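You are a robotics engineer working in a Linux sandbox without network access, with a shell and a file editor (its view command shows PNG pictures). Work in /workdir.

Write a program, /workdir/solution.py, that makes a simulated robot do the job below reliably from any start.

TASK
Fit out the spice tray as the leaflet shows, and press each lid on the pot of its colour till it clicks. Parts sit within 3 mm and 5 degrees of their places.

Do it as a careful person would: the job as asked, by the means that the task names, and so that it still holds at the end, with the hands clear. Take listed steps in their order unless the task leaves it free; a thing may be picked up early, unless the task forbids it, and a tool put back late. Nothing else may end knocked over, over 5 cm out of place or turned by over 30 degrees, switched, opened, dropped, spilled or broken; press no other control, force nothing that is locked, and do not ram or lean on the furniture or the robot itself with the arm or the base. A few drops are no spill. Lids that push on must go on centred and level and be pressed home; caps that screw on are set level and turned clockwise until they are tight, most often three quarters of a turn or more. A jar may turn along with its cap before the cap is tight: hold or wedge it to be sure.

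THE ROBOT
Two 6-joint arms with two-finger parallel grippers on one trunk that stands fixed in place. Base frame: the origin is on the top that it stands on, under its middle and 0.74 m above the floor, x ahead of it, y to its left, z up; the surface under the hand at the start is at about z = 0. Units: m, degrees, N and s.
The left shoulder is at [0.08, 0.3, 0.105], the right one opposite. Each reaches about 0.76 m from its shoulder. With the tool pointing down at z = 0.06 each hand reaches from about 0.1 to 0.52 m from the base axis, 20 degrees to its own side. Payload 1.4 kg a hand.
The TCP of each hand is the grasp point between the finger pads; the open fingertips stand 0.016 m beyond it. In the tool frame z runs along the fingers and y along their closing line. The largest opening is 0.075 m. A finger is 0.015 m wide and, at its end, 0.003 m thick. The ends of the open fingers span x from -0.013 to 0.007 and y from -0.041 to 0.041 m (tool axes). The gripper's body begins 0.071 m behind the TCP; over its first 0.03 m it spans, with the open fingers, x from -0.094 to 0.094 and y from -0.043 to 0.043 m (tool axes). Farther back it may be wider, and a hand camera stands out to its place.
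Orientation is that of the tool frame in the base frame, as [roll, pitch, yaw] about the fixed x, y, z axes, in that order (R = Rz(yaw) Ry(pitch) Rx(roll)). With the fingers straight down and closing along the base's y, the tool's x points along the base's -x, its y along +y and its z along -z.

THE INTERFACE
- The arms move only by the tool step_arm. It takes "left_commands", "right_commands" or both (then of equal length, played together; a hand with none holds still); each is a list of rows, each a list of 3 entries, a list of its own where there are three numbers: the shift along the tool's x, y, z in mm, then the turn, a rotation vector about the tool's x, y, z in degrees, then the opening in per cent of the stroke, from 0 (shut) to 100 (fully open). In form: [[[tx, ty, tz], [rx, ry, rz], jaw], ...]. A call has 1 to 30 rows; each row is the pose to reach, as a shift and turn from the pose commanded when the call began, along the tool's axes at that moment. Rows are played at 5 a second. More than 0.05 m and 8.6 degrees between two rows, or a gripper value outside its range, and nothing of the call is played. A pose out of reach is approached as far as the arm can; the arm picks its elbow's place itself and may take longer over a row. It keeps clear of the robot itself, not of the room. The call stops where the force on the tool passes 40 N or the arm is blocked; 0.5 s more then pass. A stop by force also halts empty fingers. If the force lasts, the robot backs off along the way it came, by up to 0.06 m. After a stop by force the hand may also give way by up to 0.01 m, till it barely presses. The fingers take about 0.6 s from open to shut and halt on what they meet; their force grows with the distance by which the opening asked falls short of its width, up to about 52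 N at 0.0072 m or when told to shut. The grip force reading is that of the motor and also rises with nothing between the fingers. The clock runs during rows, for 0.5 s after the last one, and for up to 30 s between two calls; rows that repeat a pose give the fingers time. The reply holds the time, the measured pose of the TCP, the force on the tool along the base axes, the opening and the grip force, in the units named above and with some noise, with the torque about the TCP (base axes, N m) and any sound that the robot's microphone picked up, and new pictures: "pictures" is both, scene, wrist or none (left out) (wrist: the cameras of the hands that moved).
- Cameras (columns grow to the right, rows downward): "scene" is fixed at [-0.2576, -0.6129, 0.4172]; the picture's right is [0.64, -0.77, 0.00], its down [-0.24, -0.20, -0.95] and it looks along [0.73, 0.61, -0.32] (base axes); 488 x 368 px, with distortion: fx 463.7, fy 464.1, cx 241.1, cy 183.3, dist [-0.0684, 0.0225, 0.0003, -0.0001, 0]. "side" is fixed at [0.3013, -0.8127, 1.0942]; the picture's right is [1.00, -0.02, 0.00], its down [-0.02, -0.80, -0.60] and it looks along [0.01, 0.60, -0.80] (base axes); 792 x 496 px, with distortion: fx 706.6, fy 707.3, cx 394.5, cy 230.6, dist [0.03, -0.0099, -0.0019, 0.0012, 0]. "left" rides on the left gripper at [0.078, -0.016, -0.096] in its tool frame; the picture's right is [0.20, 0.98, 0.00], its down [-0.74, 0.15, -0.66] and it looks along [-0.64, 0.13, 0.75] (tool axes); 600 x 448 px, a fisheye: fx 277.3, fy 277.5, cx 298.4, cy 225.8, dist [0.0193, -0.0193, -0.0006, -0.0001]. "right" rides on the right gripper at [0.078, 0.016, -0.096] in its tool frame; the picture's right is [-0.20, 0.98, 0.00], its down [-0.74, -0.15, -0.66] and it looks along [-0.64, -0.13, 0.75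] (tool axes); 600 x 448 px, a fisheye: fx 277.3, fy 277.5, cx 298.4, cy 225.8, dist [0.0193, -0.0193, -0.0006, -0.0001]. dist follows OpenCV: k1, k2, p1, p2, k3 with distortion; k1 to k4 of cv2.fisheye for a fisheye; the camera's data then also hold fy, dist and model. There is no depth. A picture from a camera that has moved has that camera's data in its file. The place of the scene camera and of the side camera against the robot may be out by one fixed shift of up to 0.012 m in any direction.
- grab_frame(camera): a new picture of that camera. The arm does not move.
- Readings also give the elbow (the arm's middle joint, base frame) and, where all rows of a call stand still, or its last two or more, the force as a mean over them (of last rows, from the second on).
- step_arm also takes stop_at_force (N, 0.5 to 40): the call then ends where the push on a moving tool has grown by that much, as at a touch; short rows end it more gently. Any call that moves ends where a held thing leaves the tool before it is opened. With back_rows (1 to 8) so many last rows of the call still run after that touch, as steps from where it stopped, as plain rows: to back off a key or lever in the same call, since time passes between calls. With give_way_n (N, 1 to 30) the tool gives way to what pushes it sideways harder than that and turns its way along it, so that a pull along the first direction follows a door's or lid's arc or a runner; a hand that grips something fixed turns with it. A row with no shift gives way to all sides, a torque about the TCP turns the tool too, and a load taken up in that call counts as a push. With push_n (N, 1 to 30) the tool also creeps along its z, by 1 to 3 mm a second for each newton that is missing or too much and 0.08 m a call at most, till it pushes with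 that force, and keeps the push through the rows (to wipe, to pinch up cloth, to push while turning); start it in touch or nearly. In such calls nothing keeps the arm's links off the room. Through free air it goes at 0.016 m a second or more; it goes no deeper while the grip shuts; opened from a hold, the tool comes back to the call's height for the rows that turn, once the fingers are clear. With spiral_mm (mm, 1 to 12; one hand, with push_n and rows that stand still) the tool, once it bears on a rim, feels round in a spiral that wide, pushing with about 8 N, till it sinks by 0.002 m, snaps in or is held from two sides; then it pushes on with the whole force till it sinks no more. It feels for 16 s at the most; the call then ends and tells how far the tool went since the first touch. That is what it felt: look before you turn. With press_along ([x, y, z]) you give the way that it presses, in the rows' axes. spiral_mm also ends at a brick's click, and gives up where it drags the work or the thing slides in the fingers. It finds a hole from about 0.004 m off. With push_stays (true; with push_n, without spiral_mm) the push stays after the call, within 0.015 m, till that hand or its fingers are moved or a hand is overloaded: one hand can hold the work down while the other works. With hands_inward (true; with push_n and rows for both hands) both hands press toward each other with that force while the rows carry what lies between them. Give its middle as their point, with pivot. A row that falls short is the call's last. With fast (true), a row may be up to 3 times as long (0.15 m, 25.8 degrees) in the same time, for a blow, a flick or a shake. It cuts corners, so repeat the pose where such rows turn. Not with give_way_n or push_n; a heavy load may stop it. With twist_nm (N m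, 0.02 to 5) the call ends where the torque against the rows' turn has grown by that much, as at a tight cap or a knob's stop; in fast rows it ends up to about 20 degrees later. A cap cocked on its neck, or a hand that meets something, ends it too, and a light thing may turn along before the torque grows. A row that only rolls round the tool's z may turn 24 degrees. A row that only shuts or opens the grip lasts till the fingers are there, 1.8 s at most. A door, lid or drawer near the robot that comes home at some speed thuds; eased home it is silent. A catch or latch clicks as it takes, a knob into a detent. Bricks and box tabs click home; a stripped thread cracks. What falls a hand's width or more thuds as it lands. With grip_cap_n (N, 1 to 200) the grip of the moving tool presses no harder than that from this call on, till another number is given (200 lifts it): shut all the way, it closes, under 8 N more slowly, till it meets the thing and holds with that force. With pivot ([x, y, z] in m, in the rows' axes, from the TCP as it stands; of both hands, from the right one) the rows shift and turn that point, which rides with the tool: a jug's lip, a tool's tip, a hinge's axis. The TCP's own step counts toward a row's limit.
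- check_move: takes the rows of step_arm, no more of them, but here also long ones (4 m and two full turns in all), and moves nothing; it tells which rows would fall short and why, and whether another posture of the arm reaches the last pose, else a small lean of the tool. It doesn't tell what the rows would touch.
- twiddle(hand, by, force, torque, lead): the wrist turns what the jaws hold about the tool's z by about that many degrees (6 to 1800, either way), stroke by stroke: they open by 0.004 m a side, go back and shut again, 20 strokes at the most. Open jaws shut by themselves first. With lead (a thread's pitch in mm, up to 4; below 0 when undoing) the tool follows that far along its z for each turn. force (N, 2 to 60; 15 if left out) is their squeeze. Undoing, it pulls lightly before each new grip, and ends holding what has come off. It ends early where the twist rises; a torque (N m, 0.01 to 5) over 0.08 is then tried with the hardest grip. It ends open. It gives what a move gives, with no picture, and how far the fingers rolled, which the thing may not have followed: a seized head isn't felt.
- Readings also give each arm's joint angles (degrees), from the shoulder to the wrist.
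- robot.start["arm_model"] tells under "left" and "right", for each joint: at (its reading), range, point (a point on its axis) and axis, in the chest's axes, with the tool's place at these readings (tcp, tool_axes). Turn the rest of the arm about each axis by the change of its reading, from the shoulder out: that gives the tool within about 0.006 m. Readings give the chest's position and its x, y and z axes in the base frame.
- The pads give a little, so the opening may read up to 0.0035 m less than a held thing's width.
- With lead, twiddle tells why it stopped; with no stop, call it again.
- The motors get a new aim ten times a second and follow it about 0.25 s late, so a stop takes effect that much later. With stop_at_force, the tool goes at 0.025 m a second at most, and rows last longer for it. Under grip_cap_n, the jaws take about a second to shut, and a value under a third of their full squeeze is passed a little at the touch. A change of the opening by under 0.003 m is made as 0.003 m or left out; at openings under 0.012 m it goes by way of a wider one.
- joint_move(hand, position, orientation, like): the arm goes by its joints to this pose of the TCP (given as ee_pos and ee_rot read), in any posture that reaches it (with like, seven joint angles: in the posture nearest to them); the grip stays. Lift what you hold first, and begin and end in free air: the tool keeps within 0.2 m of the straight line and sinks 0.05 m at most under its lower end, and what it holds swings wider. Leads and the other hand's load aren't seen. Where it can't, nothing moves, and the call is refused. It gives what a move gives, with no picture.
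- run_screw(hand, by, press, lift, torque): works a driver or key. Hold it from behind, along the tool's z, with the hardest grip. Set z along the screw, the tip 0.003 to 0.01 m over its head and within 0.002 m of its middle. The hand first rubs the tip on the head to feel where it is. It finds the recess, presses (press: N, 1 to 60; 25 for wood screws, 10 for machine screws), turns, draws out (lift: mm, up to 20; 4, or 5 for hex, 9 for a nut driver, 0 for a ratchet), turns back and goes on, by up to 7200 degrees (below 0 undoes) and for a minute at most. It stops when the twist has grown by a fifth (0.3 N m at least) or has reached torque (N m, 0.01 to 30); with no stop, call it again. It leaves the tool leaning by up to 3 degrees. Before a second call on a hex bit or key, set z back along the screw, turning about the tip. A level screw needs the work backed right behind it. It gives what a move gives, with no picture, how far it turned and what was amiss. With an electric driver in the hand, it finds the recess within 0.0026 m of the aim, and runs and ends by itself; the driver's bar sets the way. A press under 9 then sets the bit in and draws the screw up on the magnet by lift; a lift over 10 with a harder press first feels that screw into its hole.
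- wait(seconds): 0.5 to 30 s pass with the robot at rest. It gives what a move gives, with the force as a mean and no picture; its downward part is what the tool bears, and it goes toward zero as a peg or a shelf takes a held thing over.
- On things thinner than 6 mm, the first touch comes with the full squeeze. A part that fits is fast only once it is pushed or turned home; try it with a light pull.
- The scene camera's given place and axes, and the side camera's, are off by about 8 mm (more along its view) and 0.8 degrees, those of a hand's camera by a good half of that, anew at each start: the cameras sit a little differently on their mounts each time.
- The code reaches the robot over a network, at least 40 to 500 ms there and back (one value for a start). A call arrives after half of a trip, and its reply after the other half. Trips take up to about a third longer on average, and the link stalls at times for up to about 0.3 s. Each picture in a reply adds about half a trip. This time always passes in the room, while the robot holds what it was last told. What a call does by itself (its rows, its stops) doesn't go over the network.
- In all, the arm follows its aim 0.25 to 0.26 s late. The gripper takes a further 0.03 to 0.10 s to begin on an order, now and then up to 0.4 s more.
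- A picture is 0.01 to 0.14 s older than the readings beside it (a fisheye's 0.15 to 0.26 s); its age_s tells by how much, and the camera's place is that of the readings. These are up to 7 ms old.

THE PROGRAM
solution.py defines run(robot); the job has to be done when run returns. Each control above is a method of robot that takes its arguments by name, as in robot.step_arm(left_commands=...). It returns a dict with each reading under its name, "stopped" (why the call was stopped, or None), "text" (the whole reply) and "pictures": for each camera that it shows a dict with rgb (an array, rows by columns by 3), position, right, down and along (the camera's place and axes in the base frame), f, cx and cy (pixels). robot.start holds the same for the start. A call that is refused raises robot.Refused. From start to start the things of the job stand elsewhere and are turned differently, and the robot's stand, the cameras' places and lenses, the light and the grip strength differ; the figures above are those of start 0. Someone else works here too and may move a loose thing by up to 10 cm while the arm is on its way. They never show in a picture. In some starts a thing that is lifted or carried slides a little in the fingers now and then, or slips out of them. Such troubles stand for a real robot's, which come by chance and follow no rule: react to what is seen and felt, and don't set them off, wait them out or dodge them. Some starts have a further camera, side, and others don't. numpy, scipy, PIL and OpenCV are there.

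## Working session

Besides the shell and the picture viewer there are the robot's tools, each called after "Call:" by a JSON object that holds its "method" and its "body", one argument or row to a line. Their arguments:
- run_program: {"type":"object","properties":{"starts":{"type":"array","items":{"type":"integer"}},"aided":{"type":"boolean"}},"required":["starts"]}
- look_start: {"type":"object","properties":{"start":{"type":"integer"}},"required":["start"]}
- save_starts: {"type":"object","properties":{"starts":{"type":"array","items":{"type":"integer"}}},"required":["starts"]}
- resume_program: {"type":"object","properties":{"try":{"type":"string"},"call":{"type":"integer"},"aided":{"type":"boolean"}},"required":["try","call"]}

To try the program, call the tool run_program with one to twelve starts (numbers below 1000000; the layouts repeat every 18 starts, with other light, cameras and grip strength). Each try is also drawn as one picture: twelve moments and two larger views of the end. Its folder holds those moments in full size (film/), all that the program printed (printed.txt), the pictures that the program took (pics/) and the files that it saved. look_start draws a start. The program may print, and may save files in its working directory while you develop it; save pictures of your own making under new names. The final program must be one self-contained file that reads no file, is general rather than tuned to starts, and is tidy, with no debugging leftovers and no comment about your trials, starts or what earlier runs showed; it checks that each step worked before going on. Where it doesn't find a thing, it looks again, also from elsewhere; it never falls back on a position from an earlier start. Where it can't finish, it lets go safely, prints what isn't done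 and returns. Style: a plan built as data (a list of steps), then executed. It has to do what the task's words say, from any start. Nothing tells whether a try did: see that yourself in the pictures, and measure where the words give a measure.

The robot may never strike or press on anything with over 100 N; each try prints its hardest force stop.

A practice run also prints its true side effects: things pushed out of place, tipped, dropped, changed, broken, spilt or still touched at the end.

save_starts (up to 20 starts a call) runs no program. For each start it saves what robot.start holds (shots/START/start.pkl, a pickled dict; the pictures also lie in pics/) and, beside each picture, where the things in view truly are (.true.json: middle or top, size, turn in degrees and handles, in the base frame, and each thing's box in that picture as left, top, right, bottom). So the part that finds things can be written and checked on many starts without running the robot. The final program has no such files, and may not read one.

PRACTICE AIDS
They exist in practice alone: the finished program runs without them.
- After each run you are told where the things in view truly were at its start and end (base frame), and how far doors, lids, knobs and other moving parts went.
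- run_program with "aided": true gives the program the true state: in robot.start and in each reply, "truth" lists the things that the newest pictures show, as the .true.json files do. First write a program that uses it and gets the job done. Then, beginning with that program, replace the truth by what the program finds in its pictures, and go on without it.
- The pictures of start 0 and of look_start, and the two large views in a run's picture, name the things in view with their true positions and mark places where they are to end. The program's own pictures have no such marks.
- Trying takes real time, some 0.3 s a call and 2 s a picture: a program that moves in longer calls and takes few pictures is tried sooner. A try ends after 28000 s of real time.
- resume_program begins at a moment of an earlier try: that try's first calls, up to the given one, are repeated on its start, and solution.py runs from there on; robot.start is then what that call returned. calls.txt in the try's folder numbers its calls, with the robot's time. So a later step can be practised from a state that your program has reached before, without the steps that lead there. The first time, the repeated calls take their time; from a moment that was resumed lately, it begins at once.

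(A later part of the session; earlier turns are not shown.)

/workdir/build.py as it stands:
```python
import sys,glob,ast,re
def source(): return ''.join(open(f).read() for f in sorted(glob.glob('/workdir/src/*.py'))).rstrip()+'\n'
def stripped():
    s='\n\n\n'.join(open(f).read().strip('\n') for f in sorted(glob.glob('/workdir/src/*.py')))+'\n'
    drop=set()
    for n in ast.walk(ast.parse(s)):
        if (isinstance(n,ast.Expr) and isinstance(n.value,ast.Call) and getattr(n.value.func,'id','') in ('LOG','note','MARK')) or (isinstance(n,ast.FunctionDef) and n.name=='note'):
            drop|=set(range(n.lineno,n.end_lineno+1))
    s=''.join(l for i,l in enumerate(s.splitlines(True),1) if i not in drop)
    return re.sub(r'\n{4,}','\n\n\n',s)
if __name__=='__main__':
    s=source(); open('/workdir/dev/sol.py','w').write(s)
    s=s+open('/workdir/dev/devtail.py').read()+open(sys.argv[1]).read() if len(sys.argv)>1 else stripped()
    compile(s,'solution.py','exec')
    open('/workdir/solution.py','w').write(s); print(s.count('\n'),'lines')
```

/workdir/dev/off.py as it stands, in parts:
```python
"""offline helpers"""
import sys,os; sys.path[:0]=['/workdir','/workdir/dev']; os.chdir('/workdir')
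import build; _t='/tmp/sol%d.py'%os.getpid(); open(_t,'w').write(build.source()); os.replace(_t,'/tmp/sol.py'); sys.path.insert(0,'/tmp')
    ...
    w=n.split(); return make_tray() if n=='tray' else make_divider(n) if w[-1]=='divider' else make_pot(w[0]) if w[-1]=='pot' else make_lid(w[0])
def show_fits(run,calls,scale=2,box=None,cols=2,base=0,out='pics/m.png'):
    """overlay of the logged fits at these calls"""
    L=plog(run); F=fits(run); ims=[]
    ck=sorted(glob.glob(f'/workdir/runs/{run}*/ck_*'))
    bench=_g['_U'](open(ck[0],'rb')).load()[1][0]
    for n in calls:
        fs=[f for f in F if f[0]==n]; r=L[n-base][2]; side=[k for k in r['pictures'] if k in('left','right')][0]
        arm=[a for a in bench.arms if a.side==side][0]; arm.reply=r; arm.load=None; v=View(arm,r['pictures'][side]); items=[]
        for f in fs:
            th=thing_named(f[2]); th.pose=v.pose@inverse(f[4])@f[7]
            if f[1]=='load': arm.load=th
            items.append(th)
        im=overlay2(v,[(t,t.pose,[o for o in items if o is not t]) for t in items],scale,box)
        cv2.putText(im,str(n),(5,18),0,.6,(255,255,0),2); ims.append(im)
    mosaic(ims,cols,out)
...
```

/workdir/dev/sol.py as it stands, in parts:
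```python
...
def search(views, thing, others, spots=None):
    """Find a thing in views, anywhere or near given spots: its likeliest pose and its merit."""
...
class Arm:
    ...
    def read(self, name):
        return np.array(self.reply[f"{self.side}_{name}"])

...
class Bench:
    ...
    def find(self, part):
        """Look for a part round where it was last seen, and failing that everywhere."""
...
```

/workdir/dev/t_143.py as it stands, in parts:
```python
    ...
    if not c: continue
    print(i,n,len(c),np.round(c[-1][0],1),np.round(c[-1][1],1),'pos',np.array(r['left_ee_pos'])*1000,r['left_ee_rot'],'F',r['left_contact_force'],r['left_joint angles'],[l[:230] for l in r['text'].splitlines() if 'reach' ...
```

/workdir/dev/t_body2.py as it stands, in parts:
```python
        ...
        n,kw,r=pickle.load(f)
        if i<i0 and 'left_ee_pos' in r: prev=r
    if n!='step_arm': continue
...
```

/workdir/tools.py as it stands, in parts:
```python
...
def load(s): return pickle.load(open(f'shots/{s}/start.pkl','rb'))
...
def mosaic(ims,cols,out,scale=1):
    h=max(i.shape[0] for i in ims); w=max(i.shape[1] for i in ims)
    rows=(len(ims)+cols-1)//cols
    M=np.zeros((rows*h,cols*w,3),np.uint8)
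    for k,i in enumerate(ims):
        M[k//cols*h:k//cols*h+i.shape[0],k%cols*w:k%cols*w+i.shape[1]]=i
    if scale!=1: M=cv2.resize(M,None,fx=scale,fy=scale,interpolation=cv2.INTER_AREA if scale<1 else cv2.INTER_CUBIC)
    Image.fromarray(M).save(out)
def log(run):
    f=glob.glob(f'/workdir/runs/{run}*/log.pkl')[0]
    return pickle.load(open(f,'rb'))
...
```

```bash
cd /workdir && cat src/h_bench.py; cat dev/x_full.py
```

```text
# ---------------------------------------------------------------- knowing where things are

# Stances of an arm (bearing, radius, height, lean, roll): out of the way, and to look round.
PARKING = (25, 0.22, 0.2, 20)
OUTLOOKS = ((25, 0.22, 0.17, 10, -95), (-5, 0.17, 0.17, 8), (0, 0.29, 0.2, 15),
            (-45, 0.25, 0.19, 12))
# Ways to look at a spot from three sides (lean, roll, share of a distance).
GAZES = ((15, 60, 1), (35, 0, 0.9), (15, -60, 1))
WATCHING = (0.24, 0.28, 0.33, 0.38, 0.43)       # distances from which one hand may watch the other
TRAY_SEEN = 0.47        # the share of the tray's edges that a view has to bear out
WIDE_SPANS = (30, 20, 10, 6, 4, 3, 2, 2)
# Ways in which a held part may have slid (along the tool's x and z, in mm) and turned (degrees).
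SLIPS = ((0, 0, 0), (0, 6, 0), (0, 0, 12), (0, 0, -12), (7, 3, 0), (-7, 3, 0), (0, 3, 25), (0, 3, -25))


class Bench:
    """The arms, and what is known of the things before them."""

    def __init__(self, robot, parts):
        self.robot, self.tray, self.parts = robot, make_tray(), parts
        self.arms = [Arm(robot, side) for side in ("left", "right")]
        self.witness = None     # an arm that watches the other at work
        self.fixtures = [make_post(0 * Z, 600)]
        for arm in self.arms:
            self.fixtures += [make_post(arm.chain.base, 140), make_plate(arm.chain.base)]

    def known(self, *excepted):
        return [thing for thing in self.fixtures + [self.tray] + self.parts
                if thing.pose is not None and thing not in excepted]

    def contents(self, *excepted):
        """The tray and the parts in it."""
        return [thing for thing in self.known(*excepted) if thing.placed]

    def nearest_arm(self, spot):
        """The arm nearest to a spot, of those that hold nothing."""
        return min(self.arms, key=lambda arm: (arm.load is not None, norm(spot - arm.chain.base)))

    def fellow(self, arm):
        return next(other for other in self.arms if other is not arm)

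    def park(self, arm):
        pose = arm.stance(*PARKING)
        if distance_between(arm.pose, pose) > 40 * MM:
            arm.follow(route_to(arm, pose, arm.opening, self.known(arm.load)))

    def travel(self, arm, pose, opening=None):
        """Bring an arm to a pose over the top of everything, with the other one parked; return the view."""
        self.witness = None
        self.park(self.fellow(arm))
        return arm.follow(route_to(arm, pose, opening or 0, self.known(arm.load)), opening, look=True)

    def choose_grasp(self, part, *task, limit=BARRED):
        """The best grasp that costs less than a limit and that the robot can reach, or None."""
        self.witness = None
        for _ in range(15):
            grasp = best_grasp(self.arms, part, *task)
            if not grasp or grasp.cost >= limit:
                break
            self.park(self.fellow(grasp.arm))
            tool = grasp.pose @ grasp.hold
            if all(grasp.arm.can_reach(tool @ shift(depth * Z)) for depth in (3 * MM, -HOVER)):
                return grasp
            LOG("veto", grasp.arm.side, grasp.cost)
            part.tried.append((tool, BARRED))
        return None

    def look_round(self, arm):
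        return [self.travel(arm, arm.stance(*outlook), 0) for outlook in OUTLOOKS]

    def clear_for(self, arm, poses):
        """At which poses a hand, with its fingers shut, is well clear of everything."""
        points = arm.outline(poses, 0)
        return ((gaps_to(self.known(arm.load), points) > 20 * MM) & (arm.margin(poses) > 4 * DEG)
                & (points[..., 2].min(-1) > SAFE_HEIGHT))

    def look_at(self, arm, spot, distance, gazes=GAZES):
        """Look at a spot from several sides, from a distance or as near to it as there is room."""
        views, leans = [], np.arange(-30, 60, 3)
        for lean, roll, share in gazes:
            for extra in (0, 0.04, 0.08):
                poses = arm.gazes(spot, leans, roll, share * distance + extra)
                usable = self.clear_for(arm, poses)
                if usable.any():
                    views.append(self.travel(arm, poses[usable][abs(leans - lean)[usable].argmin()], 0))
                    break
        return views

    def post_witness(self, worker, pose):
        """Bring the worker's fellow, if there is room, to where it sees the face of a divider at a pose.

        A hand's own camera sees a divider that it holds end-on, and cannot tell its height and slant.
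        """
        arm = self.fellow(worker)
        spot = origin(pose) + 35 * MM * Z
        poses = np.concatenate([arm.gazes(spot, np.arange(0, 60, 4), roll, distance)
                                for roll, distance in zip(*grid(range(-60, 61, 20), WATCHING))])
        poses = poses[self.clear_for(arm, poses)]
        sights = origin(poses @ arm.mount) - spot
        busy = worker.outline(worker.pose, worker.width)
        for option in poses[np.argsort(-abs(sights @ pose[:3, 1]) / norm(sights) ** 2)]:
            if norm(arm.outline(option, 0)[:, None] - busy).min() > 70 * MM:
                arm.follow(route_to(arm, option, 0, self.known()), 0)
                self.witness = arm
                break

    def testimony(self):
        """The witness's view, shifted so that it shows the tray just where that is known to be."""
        if not self.witness:
            raise Setback("there is no place from which to watch")
        view = self.witness.glance()
        pose, support = self.fit_tray(view, self.tray.pose)
        note("witness", self.tray, view, pose, support)
        if support < TRAY_SEEN:
            raise Setback("the tray is not clearly seen")
        view.correction = self.tray.pose @ inverse(pose)
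        return view

    def tour(self, arm):
        """Look round and then at the tray; return the views and where the tray seems to be."""
        views = self.look_round(arm)
        guess, merit = search(views[-1:], self.tray, self.fixtures)
        if merit < PLAUSIBLE:
            guess, merit = search(views, self.tray, self.fixtures)
        if guess is None:
            raise Setback("the tray is not in sight")
        guess = nearest_spin(self.tray, guess, turn(Z, -45 * DEG))
        return views + self.look_at(arm, origin(guess) + TRAY_TOP / 2 * Z, 0.255), guess

    def sight_tray(self, views, guess):
        """The sightings of the tray in the last views of a tour."""
        fits = [(view, *fit([view], self.tray, guess, (15, 15, 10, 3, 3, 3), (), WIDE_SPANS))
                for view in views[-4:]]
        sightings = [(view, inverse(view.pose) @ pose) for view, pose, support in fits if support > 0.5]
        if len(sightings) < 2:
            raise Setback("the tray is not clearly seen")
        return sightings

    def survey(self):
        """Calibrate the cameras and the arms, and find everything."""
        for arm in self.arms:
            arm.offsets = np.zeros(6)
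            calibrate_camera(arm, self.robot.start["pictures"][arm.side])
        tours, guesses = zip(*map(self.tour, self.arms[::-1]))
        for _ in range(3):
            pose, misfit = calibrate_joints(self.arms, sum(map(self.sight_tray, tours, guesses), []))
            guesses = pose, pose
        if misfit > 3:
            raise Setback("the sightings of the tray do not agree")
        again, support = self.fit_tray(self.travel(self.arms[1], tours[0][-1].tool), pose)
        LOG("again", distance_between(again, pose) / MM, support)
        if support < TRAY_SEEN or distance_between(again, pose) > 8 * MM:
            raise Setback("the tray has been moved meanwhile")
        self.tray.pose, self.tray.merit = pose, SURE
        self.fixtures += find_leaflet(tours[0] + tours[1]) + find_box(tours[0])
        self.fixtures += [find_board(views, depth, self.known()) for views, depth in zip(tours, (200, 280))]
        self.take_stock(tours[0] + tours[1])

    def take_stock(self, views):
        """Find anew all parts that are not yet in their places, the clearest ones first."""
        loose = [part for part in self.parts if not part.placed]
        for part in loose:
            part.pose, part.merit = None, part.round - (part.colour == "black") / 2
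        for bar in (SURE, 0):
            for part in sorted(loose, key=lambda part: -part.merit):
                if part.pose is None:
                    pose, part.merit = search(views, part, self.known(part))
                    part.pose = pose if part.merit > bar else None
                    note("stock", part, views[0], part.pose, part.merit)

    def find(self, part):
        """Look for a part round where it was last seen, and failing that everywhere."""
        for attempt in range(3):
            views, pose, merit = [], None, 0
            if part.pose is not None:
                spot = part.centre * [1, 1, 0] + 25 * MM * Z
                views = self.look_at(self.nearest_arm(spot), spot, 0.15 + part.radius)
            if views:
                pose, merit = search(views, part, self.known(part))
                note("find", part, views[0], pose, merit)
            if merit > (PLAUSIBLE if part.round else 1.5 * PLAUSIBLE):
                part.pose, part.merit = pose, max(merit, SURE)
                if norm(part.centre - spot) < (0.15 if merit > SURE else 0.05):
                    return
            elif merit > PLAUSIBLE / 2 and norm(origin(pose) - spot) > 0.04 and not attempt:
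                part.pose = pose
            else:
                self.take_stock(views + [view for arm in self.arms for view in self.look_round(arm)])
                if part.merit > SURE:
                    return
        raise Setback(f"the {part.name} is not in sight")

    def find_tray(self):
        """Look for the tray round where it was last seen."""
        arm, centre = self.nearest_arm(self.tray.centre), self.tray.centre
        views = self.look_at(arm, centre, 0.3)
        if not any(self.confirm_tray(view) for view in views):
            spots = list(origin(scattered(shift(centre), 0.07)))
            pose, _ = search(views, self.tray, self.fixtures, spots)
            note("find", self.tray, None, pose, _)
            guesses = [] if pose is None else [nearest_spin(self.tray, pose, self.tray.pose)]
            if not any(self.confirm_tray(view, guess) for guess in guesses for view in views):
                raise Setback("the tray is not in sight")

    def confirm(self, part, view):
        """Refine a resting part's pose in a close view; tell whether it is still there."""
        if part.placed:
            return self.confirm_tray(view) and self.confirm_placed(part, view)
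        others, masks = self.known(part), [view.masks[False]]
        guess, axes = part.pose, np.eye(4)
        tilting = (1, 1) if abs(np.sin(2 * tilt_of(guess))) < 0.15 else (5, 5)
        if not part.round and tilt_of(guess) < 15 * DEG:    # seen edge-on, a divider shows no lean
            guess, axes, tilting = upright(guess), upright(guess), (0.1, 1)
        pose, support = refit([view], part, scattered(guess, 4 * MM), (5, 5, 2, *tilting, 4), others, axes)
        merit = merit_of([view], masks, part, pose, others)
        if merit < 1.5 * PLAUSIBLE and support < 0.7:
            pose, merit = polish(pose, merit, [view], masks, part, others)
        note("confirm", part, view, pose, support, merit)
        there = merit > PLAUSIBLE or support > 0.52
        part.pose, part.merit = (pose, SURE) if there else (part.pose, 0)
        return there

    def fit_tray(self, view, guess):
        level = shift(-origin(guess) * Z) @ upright(guess)
        guesses = np.r_[scattered(level, 4 * MM), scattered(level, 12 * MM)[1:]]
        return refit([view], self.tray, guesses, (5, 5, 2, 0.6, 0.6, 2), self.known(self.tray))

    def confirm_tray(self, view, guess=None):
        """Refine the tray's pose, and with it those of the parts in it."""
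        if view.arm.load:
            view.arm.load.pose = view.tool @ view.arm.grip
        pose, self.tray.merit = self.fit_tray(view, self.tray.pose if guess is None else guess)
        note("tray", self.tray, view, pose, self.tray.merit)
        if self.tray.merit >= TRAY_SEEN:
            motion = pose @ inverse(self.tray.pose)
            for thing in self.contents(view.arm.load):
                thing.pose = motion @ thing.pose
        return self.tray.merit >= TRAY_SEEN

    def confirm_placed(self, part, view):
        """Refine where a round part stands in the tray, at the height that it has there."""
        others = self.known(part, part.base)
        fits = [fit([view], part, guess, (2, 2, 0.1, 0.1, 0.1, 0.1), others, spans, self.tray.pose)
                for guess in scattered(part.pose, 2 * MM) for spans in CLOSE_SPANS]
        pose, merit = max(((pose, support + 0.4 * outline_contrast(view, part, pose, others))
                           for pose, support in fits), key=score_of)
        note("placed", part, view, pose, merit)
        there = merit > 0.4 and norm(origin(pose - part.pose)) < 8 * MM
        part.pose = pose if there else part.pose
        return there

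    def confirm_load(self, view, *more):
        """See how the held part lies between the pads; it counts as moved only on clear evidence."""
        arm, part, views = view.arm, view.arm.load, [view, *more]
        if not arm.holds():
            return False
        pose, others = view.tool @ between_pads(part, arm.grip), self.contents(part)
        support = backing = fit(views, part, pose, [0.01] * 6, others, (2,))[1]
        if support < 0.9:
            guesses = [view.tool @ shift([x * MM, 0, z * MM]) @ turn(Y, pitch * DEG, PINCH)
                       @ inverse(view.tool) @ pose for x, z, pitch in SLIPS]
            moved, backing = refit(views, part, guesses, (3, 0.15, 3, 0.1, 5, 0.1), others, view.tool)
            leap = norm(carry(moved, part.corners) - carry(pose, part.corners)).max()
            before, after = (outline_contrast(view, part, option, others) for option in (pose, moved))
            doubt = 0.02 if more else 0.05 + min(leap / (40 * MM), 0.25) + max(before - after, 0)
            if backing > support + doubt:
                pose, support = moved, backing
        note("load", part, view, pose, support, backing)
        there = support > (0.2 if backing > 0.4 else 0.3)
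        if there:
            arm.grip, part.pose = inverse(view.tool) @ pose, pose
        return there


def between_pads(part, held):
    """A part's pose in the tool's frame, centred and squared as the flat pads hold it."""
    axis = held[:3, 2 if part.round else abs(held[1, :3]).argmax()]
    squared = unit(axis * ([1, 0, 1] if part.round else Y))
    hinge = unit(np.cross(axis, squared))
    axes = turn(hinge, angle_about(hinge, axis, squared))[:3, :3] @ held[:3, :3]
    return frame(axes, origin(held @ shift(part.middle)) * [1, 0, 1]) @ shift(-part.middle)


def note(*details):
    pass
```

```bash
cd /workdir && cat > /tmp/t1.py <<'E'
import sys; sys.path.insert(0,'/workdir/dev')
from off import *
import pickle
f=open('runs/046_start147/log.pk','rb'); i=0; ims=[]
while True:
    try: n,kw,r=pickle.load(f)
    except Exception: break
    t=r.get('text','') if isinstance(r,dict) else ''
    if 'snap' in t or 'ound' in t or 'heard' in t:
        print(i,[l for l in t.splitlines() if 'snap' in l or 'ound' in l or 'heard' in l])
    if i in (345,349,351,354,357,381,453,462):
        im=r['pictures']['left']['rgb']; im=(255*(im/255.)**.6).astype(np.uint8)
        im=cv2.resize(im[130:330,190:430],None,fx=2.6,fy=2.6,interpolation=cv2.INTER_CUBIC); cv2.putText(im,str(i),(5,18),0,.6,(255,255,0),2); ims.append(im)
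    if 349<=i<=357: print(i, r['left_ee_pos'], r['left_contact_force'], r['left_gripper_width'])
    i+=1
mosaic(ims,3,'pics/m.png')
E
python /tmp/t1.py
```

```text
278 ['heard: snap']
301 ['heard: snap']
331 ['heard: snap']
349 [0.3657, 0.0724, 0.0844] [0.0, -0.2, -0.8] 0.0145
350 [0.3634, 0.0732, 0.0785] [0.5, 0.4, 2.4] 0.0145
351 [0.3634, 0.0731, 0.0785] [-0.8, 0.8, 2.6] 0.0145
352 [0.3632, 0.0736, 0.0757] [-0.2, 0.1, 21.5] 0.0145
353 [0.3616, 0.0749, 0.0734] [-0.3, 0.8, 25.3] 0.0145
354 [0.3639, 0.0724, 0.0885] [0.4, 0.1, 0.1] 0.0145
355 [0.3645, 0.0722, 0.0792] [-1.8, 0.7, -0.6] 0.0145
356 [0.3638, 0.072, 0.0778] [-1.2, 0.5, 1.9] 0.0145
357 [0.3638, 0.072, 0.0777] [0.0, -0.2, 1.3] 0.0145
407 ['heard: snap']
431 ['heard: snap']
```

View /workdir/pics/m.png

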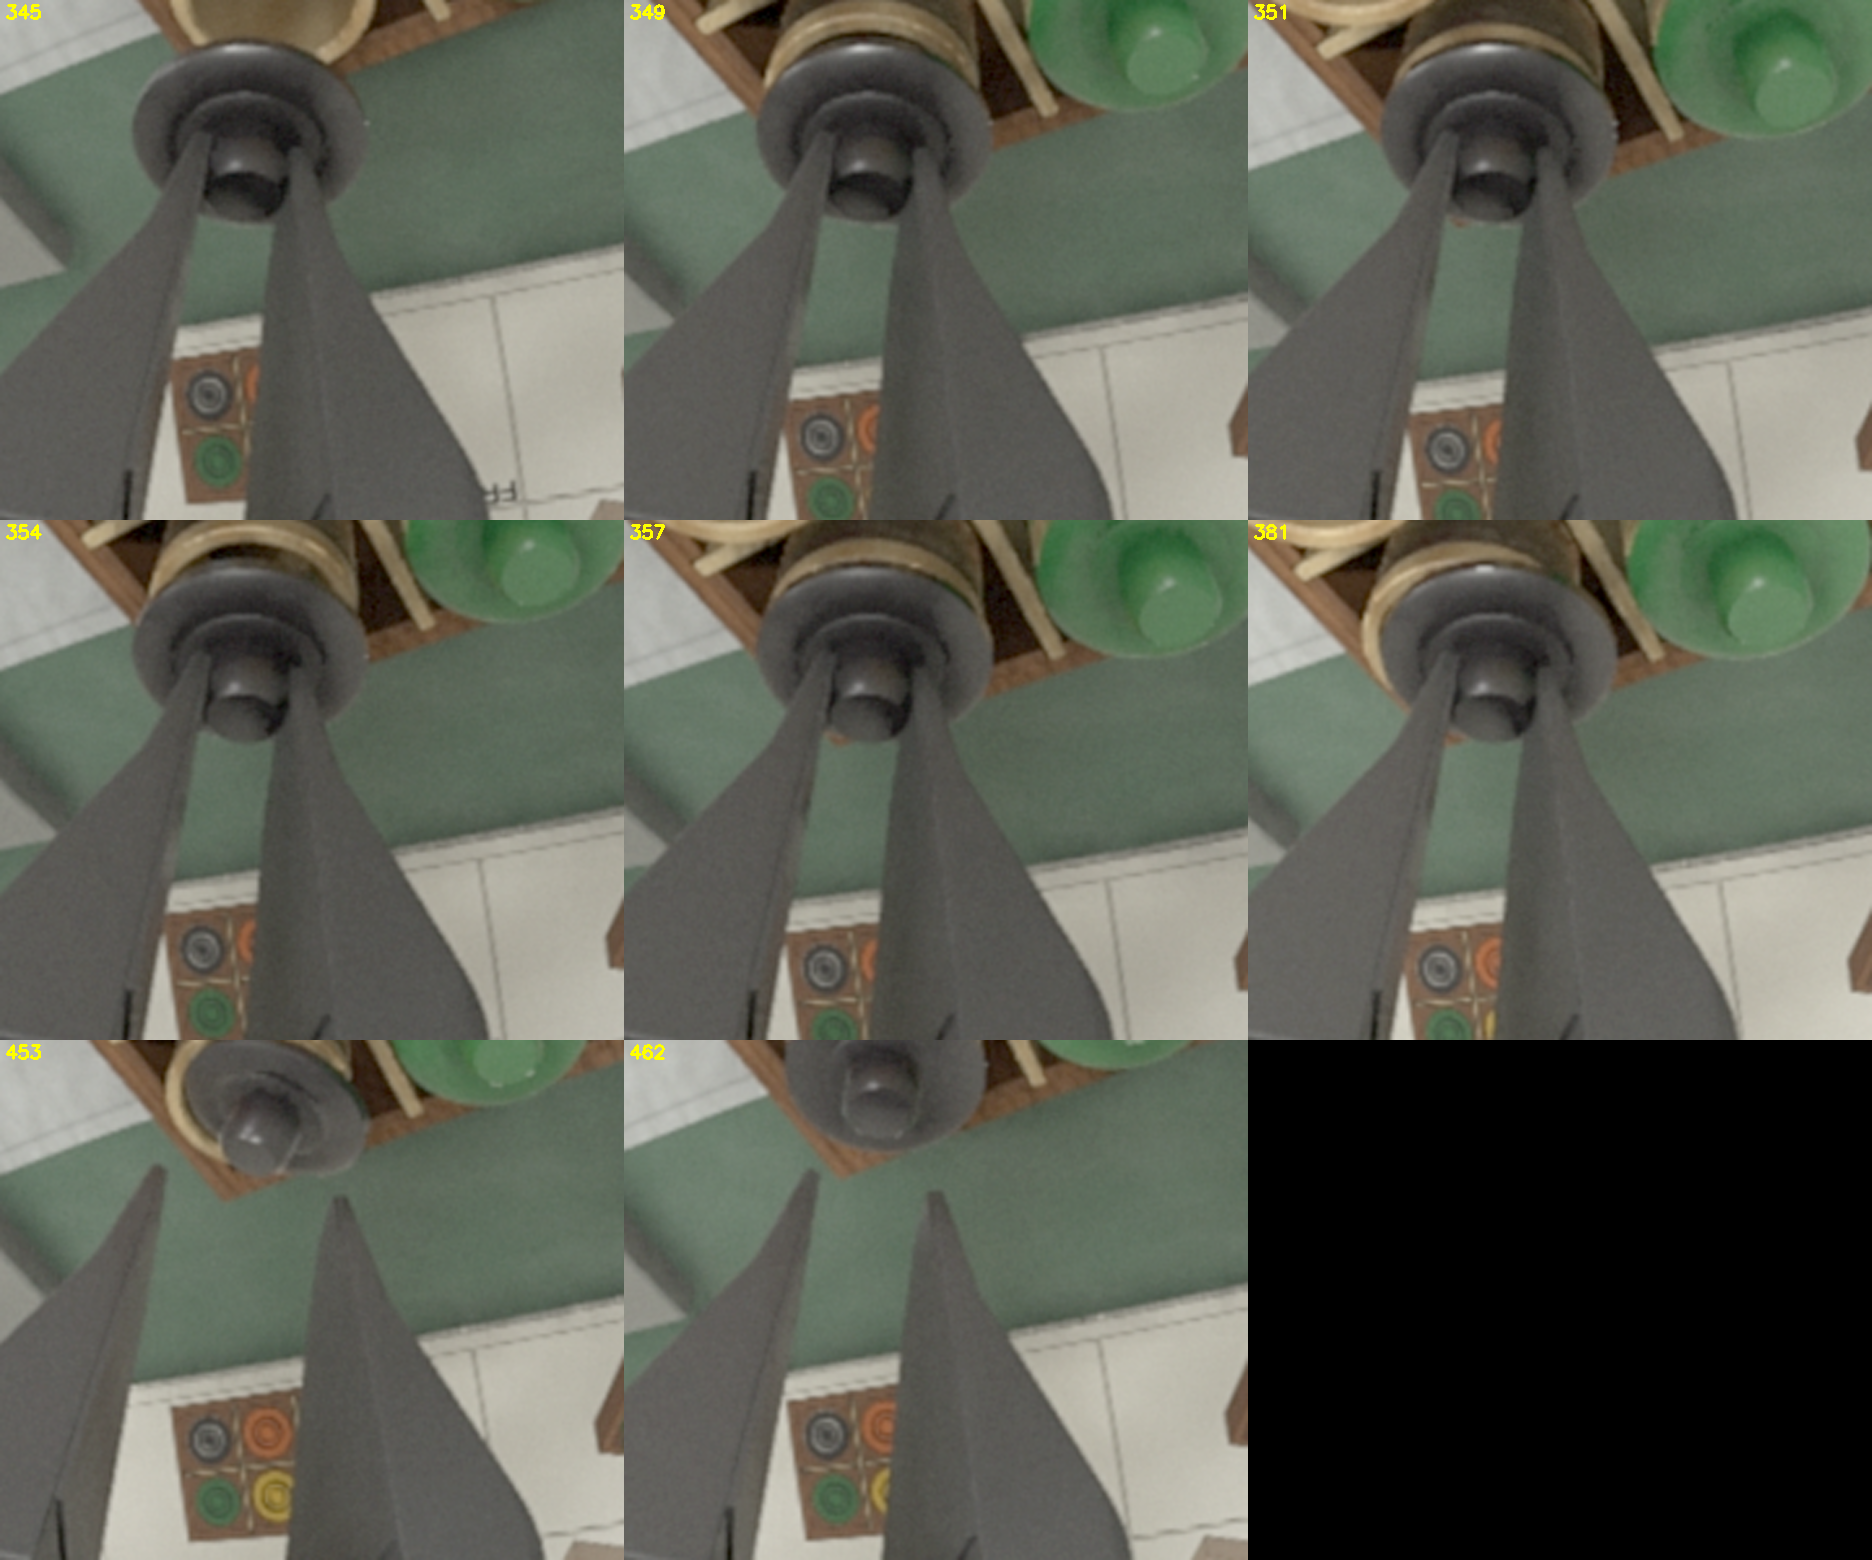

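```bash
cd /workdir && cat > /tmp/t2.py <<'E'
import glob,re
for d in sorted(glob.glob('runs/0[234]*_start*')):
    try: L=open(d+'/dev.txt').read().splitlines()
    except: continue
    snaps=sum(bool(re.search(r'press \d+ .*True',l)) for l in L)
    lows=[l[:40] for l in L if re.search(r'press [1-9] .*True',l)]
    p26=[i for i,l in enumerate(L) if re.search(r'press 2[4-9] ',l)]
    if p26 or lows:
        print(d[5:],'snaps',snaps,lows)
        for i in p26:
            m=[l for l in L[max(0,i-4):i] if 'measure' in l]
            nxt=[l for l in L[i+1:i+8] if 'press' in l or 'SETB' in l or 'placed' in l]
            print('    ',L[i][:60],'|',m[-1][m[-1].find('measure'):][:48] if m else '','|',nxt[0][:50] if nxt else '')
E
python /tmp/t2.py; ls runs | wc -l
```

```text
033_start57 snaps 3 []
     [544 t1126] press 28 [ 0.7  1.  27.1] False [ 8.07 -1.24  8. | measure [-2.01 -0.41  3.73  0.1  -0.18 -0.18] F  | [545 t1128] SETBACK the left arm was stopped: stop
034_start57 snaps 1 []
     [396 t840] press 28 [ 0.1 -0.6 27. ] False [8.81 0.18 4.74 0 | measure [-5.93 -0.59  2.97 -0.16 -8.24 -0.01] F  | [397 t842] SETBACK the left arm was stopped: stopp
044_start120 snaps 6 []
     [351 t643] press 26 [ 0.2 -0.2 23.9] True [ 4.86  0.87  8.05 | measure [ 0.35  0.37  0.62  0.22 -0.37  0.2 ] F  | [352 t646] press 2 [0.3 0.  0.2] False [ 2.37  1.2
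046_start147 snaps 5 []
     [353 t785] press 26 [-0.3  0.8 25.3] False [ 5.07  0.41  2.3 | measure [-2.52  0.12  2.42  0.11 -0.07 -0.13] F  | [356 t792] press 2 [-1.2  0.5  1.9] False [ 0.87 -
139
```

```bash
cd /workdir && cat src/e_arm.py src/j_plan.py
```

```text
# ---------------------------------------------------------------- the hand

STROKE = 75 * MM
GREY_PATCH = np.s_[425:445, 270:330]

# The outline of each finger of the left hand as its camera sees it, in mm: from the outer
# root over the tip to the inner root, with y counted outward from the pad.
FINGER_OUTLINES = np.array([
    [(7.35, 24.07, -60.41), (7.6, 23.94, -55.18), (7.66, 7.04, -14.6), (5.21, 2.93, 16.05),
     (4.83, 0.05, 16.0), (-10.44, -0.22, 10.68), (-55.9, 2.58, -42.1)],
    [(4.32, 24.41, -66.62), (8.08, 20.67, -50.45), (8.15, 5.38, -14.4), (5.17, 2.95, 16.02),
     (4.71, 0.08, 15.94), (-7.07, -0.3, 14.74), (-48.18, 1.82, -32.06)]]) * MM


def at_fingers(points, width):
    """Points of one finger, or of each, put on both fingers of an opened hand."""
    return (points + Y * width / 2) * np.array([[[1, -1, 1]], [[1, 1, 1]]])


def hand_screens(width, held):
    """Groups of points in the tool's frame that span what the hand hides from its camera."""
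    front = np.array([(7, 0, -60), (8, 25, -60), (8, 24, -54), (8, 7, -15), (7, 0, -15)]) * MM
    tip = np.array([(8, 0, -15), (8, 7, -15), (5, 3, 16), (5, 0, 16), (8, 0, -15)]) * MM
    flare = np.array([(5, 0, 16), (-7, 0, 16), (-56, 0, -40), (-90, 0, -50), (-90, 38, -50),
                      (7, 0, -60), (7, 0, -15)]) * MM
    body = np.array([(8, -56, -58), (8, 56, -58), (8, 56, -130), (8, -56, -130), (8, -56, -58),
                     (-95, -62, -55), (-95, 62, -55)]) * MM
    parts = (front, tip) if held else (front, tip, flare)
    return [along(body)] + [points for part in parts for points in at_fingers(along(part), width)]


def hand_points(side, width):
    """Points on the outside of the hand, in the tool's frame."""
    ridges = [[(5, 0, 16), (7, 0, -15), (7, 0, -58)], [(5, 3, 16), (8, 7, -15), (8, 24, -55)],
              [(5, 0, 16), (-6, 0, 16), (-20, 0, -2), (-40, 0, -21), (-90, 0, -45)],
              [(5, 3, 16), (-6, 3, 16), (-20, 8, -2), (-40, 18, -21), (-90, 40, -45)]]
    fingers = np.concatenate([along(np.array(ridge) * MM, 4) for ridge in ridges])
    body = np.stack(grid((-95, -44, 8), np.linspace(-62, 62, 5), (-60,)), -1)
    camera = np.array([(x, y + (16 if side == "right" else -16), z) for y in (-16, 0, 16)
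                       for x, z in ((66, -100), (87, -88), (103, -110))])
    wrist = np.concatenate([36 * Tube.circle(1, 1) + (-44, 0, z) for z in (-120, -190)])
    return np.concatenate([*at_fingers(np.unique(fingers, axis=0), width),
                           body * MM, camera * MM, wrist * MM])


# ---------------------------------------------------------------- the arms

TOUCH = 3.0             # N: the least force that is not mere friction in the joints
SHOULDER_RADIUS = 74 * MM
STRETCHED = 55 * DEG    # an elbow that is bent less than this is slow to come to rest
ROW_SHIFT = 35 * MM
ROW_TURN = 7.5 * DEG
STIFFNESS = np.array([75, 75, 75, 10, 10, 10])      # of the joints, in N m a radian


def paced(route, pace):
    """Evenly spaced poses along a route, one for each row of a move."""
    steps = np.array([to_step(step) for step in inverse(route[:-1]) @ route[1:]])
    lengths = np.maximum(norm(steps[:, :3]) / ROW_SHIFT, norm(steps[:, 3:]) / ROW_TURN)
    rows = np.r_[0, np.cumsum(lengths)] / pace
    marks = np.linspace(0, rows[-1], int(rows[-1]) + 2)[1:]
    return [blend(route[int(i)], route[min(int(i) + 1, len(steps))], i % 1)
            for i in np.interp(marks, rows, np.arange(len(route)))]


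class Arm:
    """One arm.  Its poses are true ones: readings corrected by the offsets of its joints."""

    def __init__(self, robot, side):
        self.robot, self.side, self.reply = robot, side, robot.start
        self.chain = Chain(robot.start, side)
        self.outward = np.sign(self.chain.base[1])
        self.offsets = np.zeros(6)
        self.opening = STROKE
        self.aim, self.fell_short = self.read_pose, False
        self.load, self.grip, self.span = None, None, 0.0     # a held part, its pose and its width
        picture = robot.start["pictures"][side]
        axes = np.array([picture[name] for name in ("right", "down", "along")]).T
        self.mount = inverse(self.read_pose) @ frame(axes, picture["position"])
        grey = picture["rgb"][GREY_PATCH].mean((0, 1))
        self.balance = 80 / np.median(picture["rgb"][:200, 100:500].max(2)) * grey.mean() / grey

    def read(self, name):
        return np.array(self.reply[f"{self.side}_{name}"])

    @property
    def read_pose(self):
        axes = Rotation.from_euler("xyz", self.read("ee_rot"), degrees=True).as_matrix()
        return frame(axes, self.read("ee_pos"))

    @property
    def joints(self):
        return self.chain.solve(self.read_pose)

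    @property
    def pose(self):
        return self.chain.forward(self.joints + self.offsets)

    @property
    def target(self):
        """The pose to which the tool is drawn."""
        return self.chain.forward(self.chain.solve(self.aim) + self.offsets)

    @property
    def width(self):
        return float(self.read("gripper_width"))

    @property
    def bearing(self):
        """The force with which the hand bears down on something."""
        return self.read("contact_force")[2]

    def snagged(self):
        """Whether the hand bears more than any one part weighs."""
        return self.bearing < -4 or norm(self.read("ft_torque")) > 0.25

    def holds(self):
        """Whether the fingers stand as far apart as the held part is wide."""
        return self.width > 1.5 * MM and -4 * MM < self.width - self.span < 2.5 * MM

    def room(self, joints):
        """How far the hand's camera is from meeting the shoulder."""
        shoulder = origin(self.chain.link(joints, 1) @ shift(self.chain.points[1]))
        return norm(origin(self.chain.forward(joints) @ self.mount) - shoulder) - SHOULDER_RADIUS

    def margin(self, poses):
        """How far the joints are from their ends at these poses; below 0 out of reach.

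        Each mm of room for the hand's camera counts as a degree.
        """
        joints = self.chain.solve(poses)
        return np.minimum(self.chain.margin(joints - self.offsets), self.room(joints) * DEG / MM)

    def stance(self, bearing, radius, height, lean, roll=0):
        """A pose round the arm's base, pointing down and outward; angles in degrees."""
        return (shift(self.chain.base) @ turn(Z, self.outward * bearing * DEG)
                @ shift([radius, 0, height]) @ turn(Y, -lean * DEG)
                @ turn(Z, self.outward * roll * DEG) @ FINGERS_DOWN)

    def gazes(self, spot, leans, roll, distance):
        """For each lean, the pose from which the camera looks at a spot over the fingers."""
        bearing = heading(spot - self.chain.base) * self.outward / DEG
        poses = np.array([self.stance(bearing, 0, 0, lean, roll) for lean in leans])
        sight = origin(poses @ self.mount @ shift(distance * unit(np.array([0, -0.33, 1]))))
        return shift(spot - sight) @ poses

    def loaded(self, pose, force, point):
        """The pose to draw the tool to, so that it stays at a pose and pushes at a point."""
        joints = self.chain.solve(pose)
        nudges = self.chain.forward(joints + 1e-4 * np.eye(6)) @ inverse(self.chain.forward(joints))
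        levers = (carry(nudges, point[None])[:, 0] - point) / 1e-4
        limits = self.chain.range.T + self.offsets + [[DEG], [-DEG]]
        return self.chain.forward(np.clip(joints + levers @ force / STIFFNESS, *limits))

    def commands(self, poses, gain):
        """The rows that lead the tool through the poses, and the aim that they end with.

        The gain is the share of the present miss that is made up for.  It is 0 while the hand
        bears on something: the soft arm then presses as a spring that is drawn to the poses.
        """
        aims = self.chain.forward(self.chain.solve(np.array(poses)) - self.offsets)
        jaw = float(np.clip(100 * self.opening / STROKE, 0, 100))
        steps = [to_step(pose) for pose in inverse(blend(self.aim, self.read_pose, gain)) @ aims]
        rows = [[(step[:3] / MM).tolist(), (step[3:] / DEG).tolist(), jaw] for step in steps]
        return {f"{self.side}_commands": rows}, aims[-1]

    def can_reach(self, pose):
        """Whether the robot can hold the tool at a pose and keep clear of itself."""
        return "no clear posture" not in self.robot.check_move(**self.commands([pose], 0)[0])["text"]

    def play(self, poses, opening=None, gain=1.0, **options):
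        """Make one call that leads the tool through the poses."""
        if opening is not None:
            self.opening = opening
        commands, aim = self.commands(poses, gain)
        self.reply = self.robot.step_arm(**commands, **options)
        self.fell_short = ("out of reach" in self.reply["text"]
                           and distance_between(aim, self.read_pose) > 7 * MM)
        self.aim = self.read_pose if self.reply["stopped"] or self.fell_short else aim

    def follow(self, route, opening=None, look=False, gain=1.0, pace=1.0):
        """Follow a close-set row of poses; with look, return the view from the last."""
        poses = paced(route, pace)
        while len(poses) > 28:
            self.play(poses[:26], opening, gain)
            self.expect_free_way()
            rest = paced(np.array([self.target, *poses[26:]]), pace)
            if len(rest) > len(poses) - 5:
                raise Setback(f"the {self.side} arm is in its own way")
            poses, gain = rest, 0
        if look and self.chain.solve(poses[-1])[2] < STRETCHED:
            self.play(poses + poses[-1:], opening, gain)
            self.expect_free_way()
            poses, gain = [self.target], 0
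        options = {"pictures": "wrist"} if look else {}
        self.play(poses + poses[-1:] * (2 if look else 1), opening, gain, **options)
        self.expect_free_way()
        return View(self, self.reply["pictures"][self.side]) if look else None

    def expect_free_way(self):
        if self.reply["stopped"]:
            raise Setback(f"the {self.side} arm was stopped: {self.reply['stopped']}")

    def go(self, *poses, opening=None, look=False, gain=1.0, pace=1.0):
        """Move straight from pose to pose."""
        route = np.array([blend(self.target, self.pose, gain), *poses])
        return self.follow(route, opening, look, gain, pace)

    def look(self):
        return self.go(self.target, look=True, gain=0)

    def glance(self):
        """The view from an arm at rest, with no move that would disturb the other."""
        return View(self, self.robot.grab_frame(camera=self.side)["pictures"][self.side])

    def settle(self, pose, tolerance, point, gain=1.0):
        """Move to a pose, and nudge on against friction till a point of the tool is near its place."""
        self.go(pose, gain=gain, pace=0.3)
        for _ in range(7):
            miss = norm(origin((self.pose - pose) @ shift(point)) * [1, 1, 0.5])
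            if miss < tolerance or self.fell_short or self.bearing > TOUCH:
                break
            self.play([pose], gain=0.6)
            self.expect_free_way()

    def ease(self):
        """Take back the push of a hand that bears on something."""
        self.go(self.pose, gain=0, pace=0.5)
        for _ in range(3):
            if self.bearing > TOUCH:
                relief = self.loaded(self.target, (self.bearing - 1) * Z, origin(self.pose))
                self.go(relief, gain=0, pace=0.5)
                self.aim = self.read_pose

    def squeeze(self, opening):
        self.play([self.target] * 2, opening, gain=0)

    def outline(self, poses, width):
        """Points on the hand and on the motor of the wrist, for each pose of the tool."""
        rim = rotate(turn(self.chain.axes[4], np.arange(6) * np.pi / 3), 34 * MM * self.chain.axes[1])
        motor = self.chain.wrist + 105 * MM * self.chain.axes[4] + rim
        return np.concatenate([carry(poses, hand_points(self.side, width)),
                               carry(self.chain.link(self.chain.solve(poses), 4), motor)], -2)



# ---------------------------------------------------------------- the job

TRIES = 12


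@dataclass
class Step:
    skill: callable
    part: Thing
    place: np.ndarray       # the part's pose in the tray's frame
    base: Thing = None      # the pot that a lid goes on


def make_plan():
    """The steps of the leaflet, in its order."""
    dividers = [Step(slot, make_divider("long divider"), shift(TRAY_FLOOR * Z))]
    dividers += [Step(slot, make_divider("short divider"),
                      shift([x * CELL_PITCH, 0, TRAY_FLOOR]) @ turn(Z, 90 * DEG)) for x in (0.5, -0.5)]
    pots = [Step(stand, make_pot(colour), shift([x * CELL_PITCH, y * CELL_PITCH, TRAY_FLOOR]))
            for colour, y, x in zip(COLOURS, *grid((0.5, -0.5), (1, 0, -1)))]
    lids = [Step(cap, make_lid(pot.part.colour), pot.place @ shift((POT_HEIGHT - PLUG_DEPTH) * Z), pot.part)
            for pot in pots]
    dividers = [step for divider in dividers for step in (divider, replace(divider, skill=tamp))]
    return dividers + pots + lids + [replace(lid, skill=trim) for lid in lids]


def persist(bench, action, *arguments):
    """Do an action; after a setback, recover and do it again.  Tell whether it got done."""
    for attempt in range(TRIES):
        try:
            if attempt:
                recover(bench, afresh=attempt % 3 == 0)
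            action(bench, *arguments)
            return True
        except (Setback, bench.robot.Refused) as setback:
            print(f"setback: {setback}")
            LOG("SETBACK", setback)
    return False


def run(robot):
    plan = make_plan()
    bench = Bench(robot, list(dict.fromkeys(step.part for step in plan)))
    if persist(bench, Bench.survey):
        MARK(bench, plan)
        while plan and persist(bench, plan[0].skill, plan[0]):
            plan.pop(0)
            MARK(bench, plan)
    undone = ", ".join(f"{step.skill.__name__} the {step.part.name}" for step in plan)
    print(f"not done: {undone}" if plan else "all steps are done")
    persist(bench, withdraw)
```

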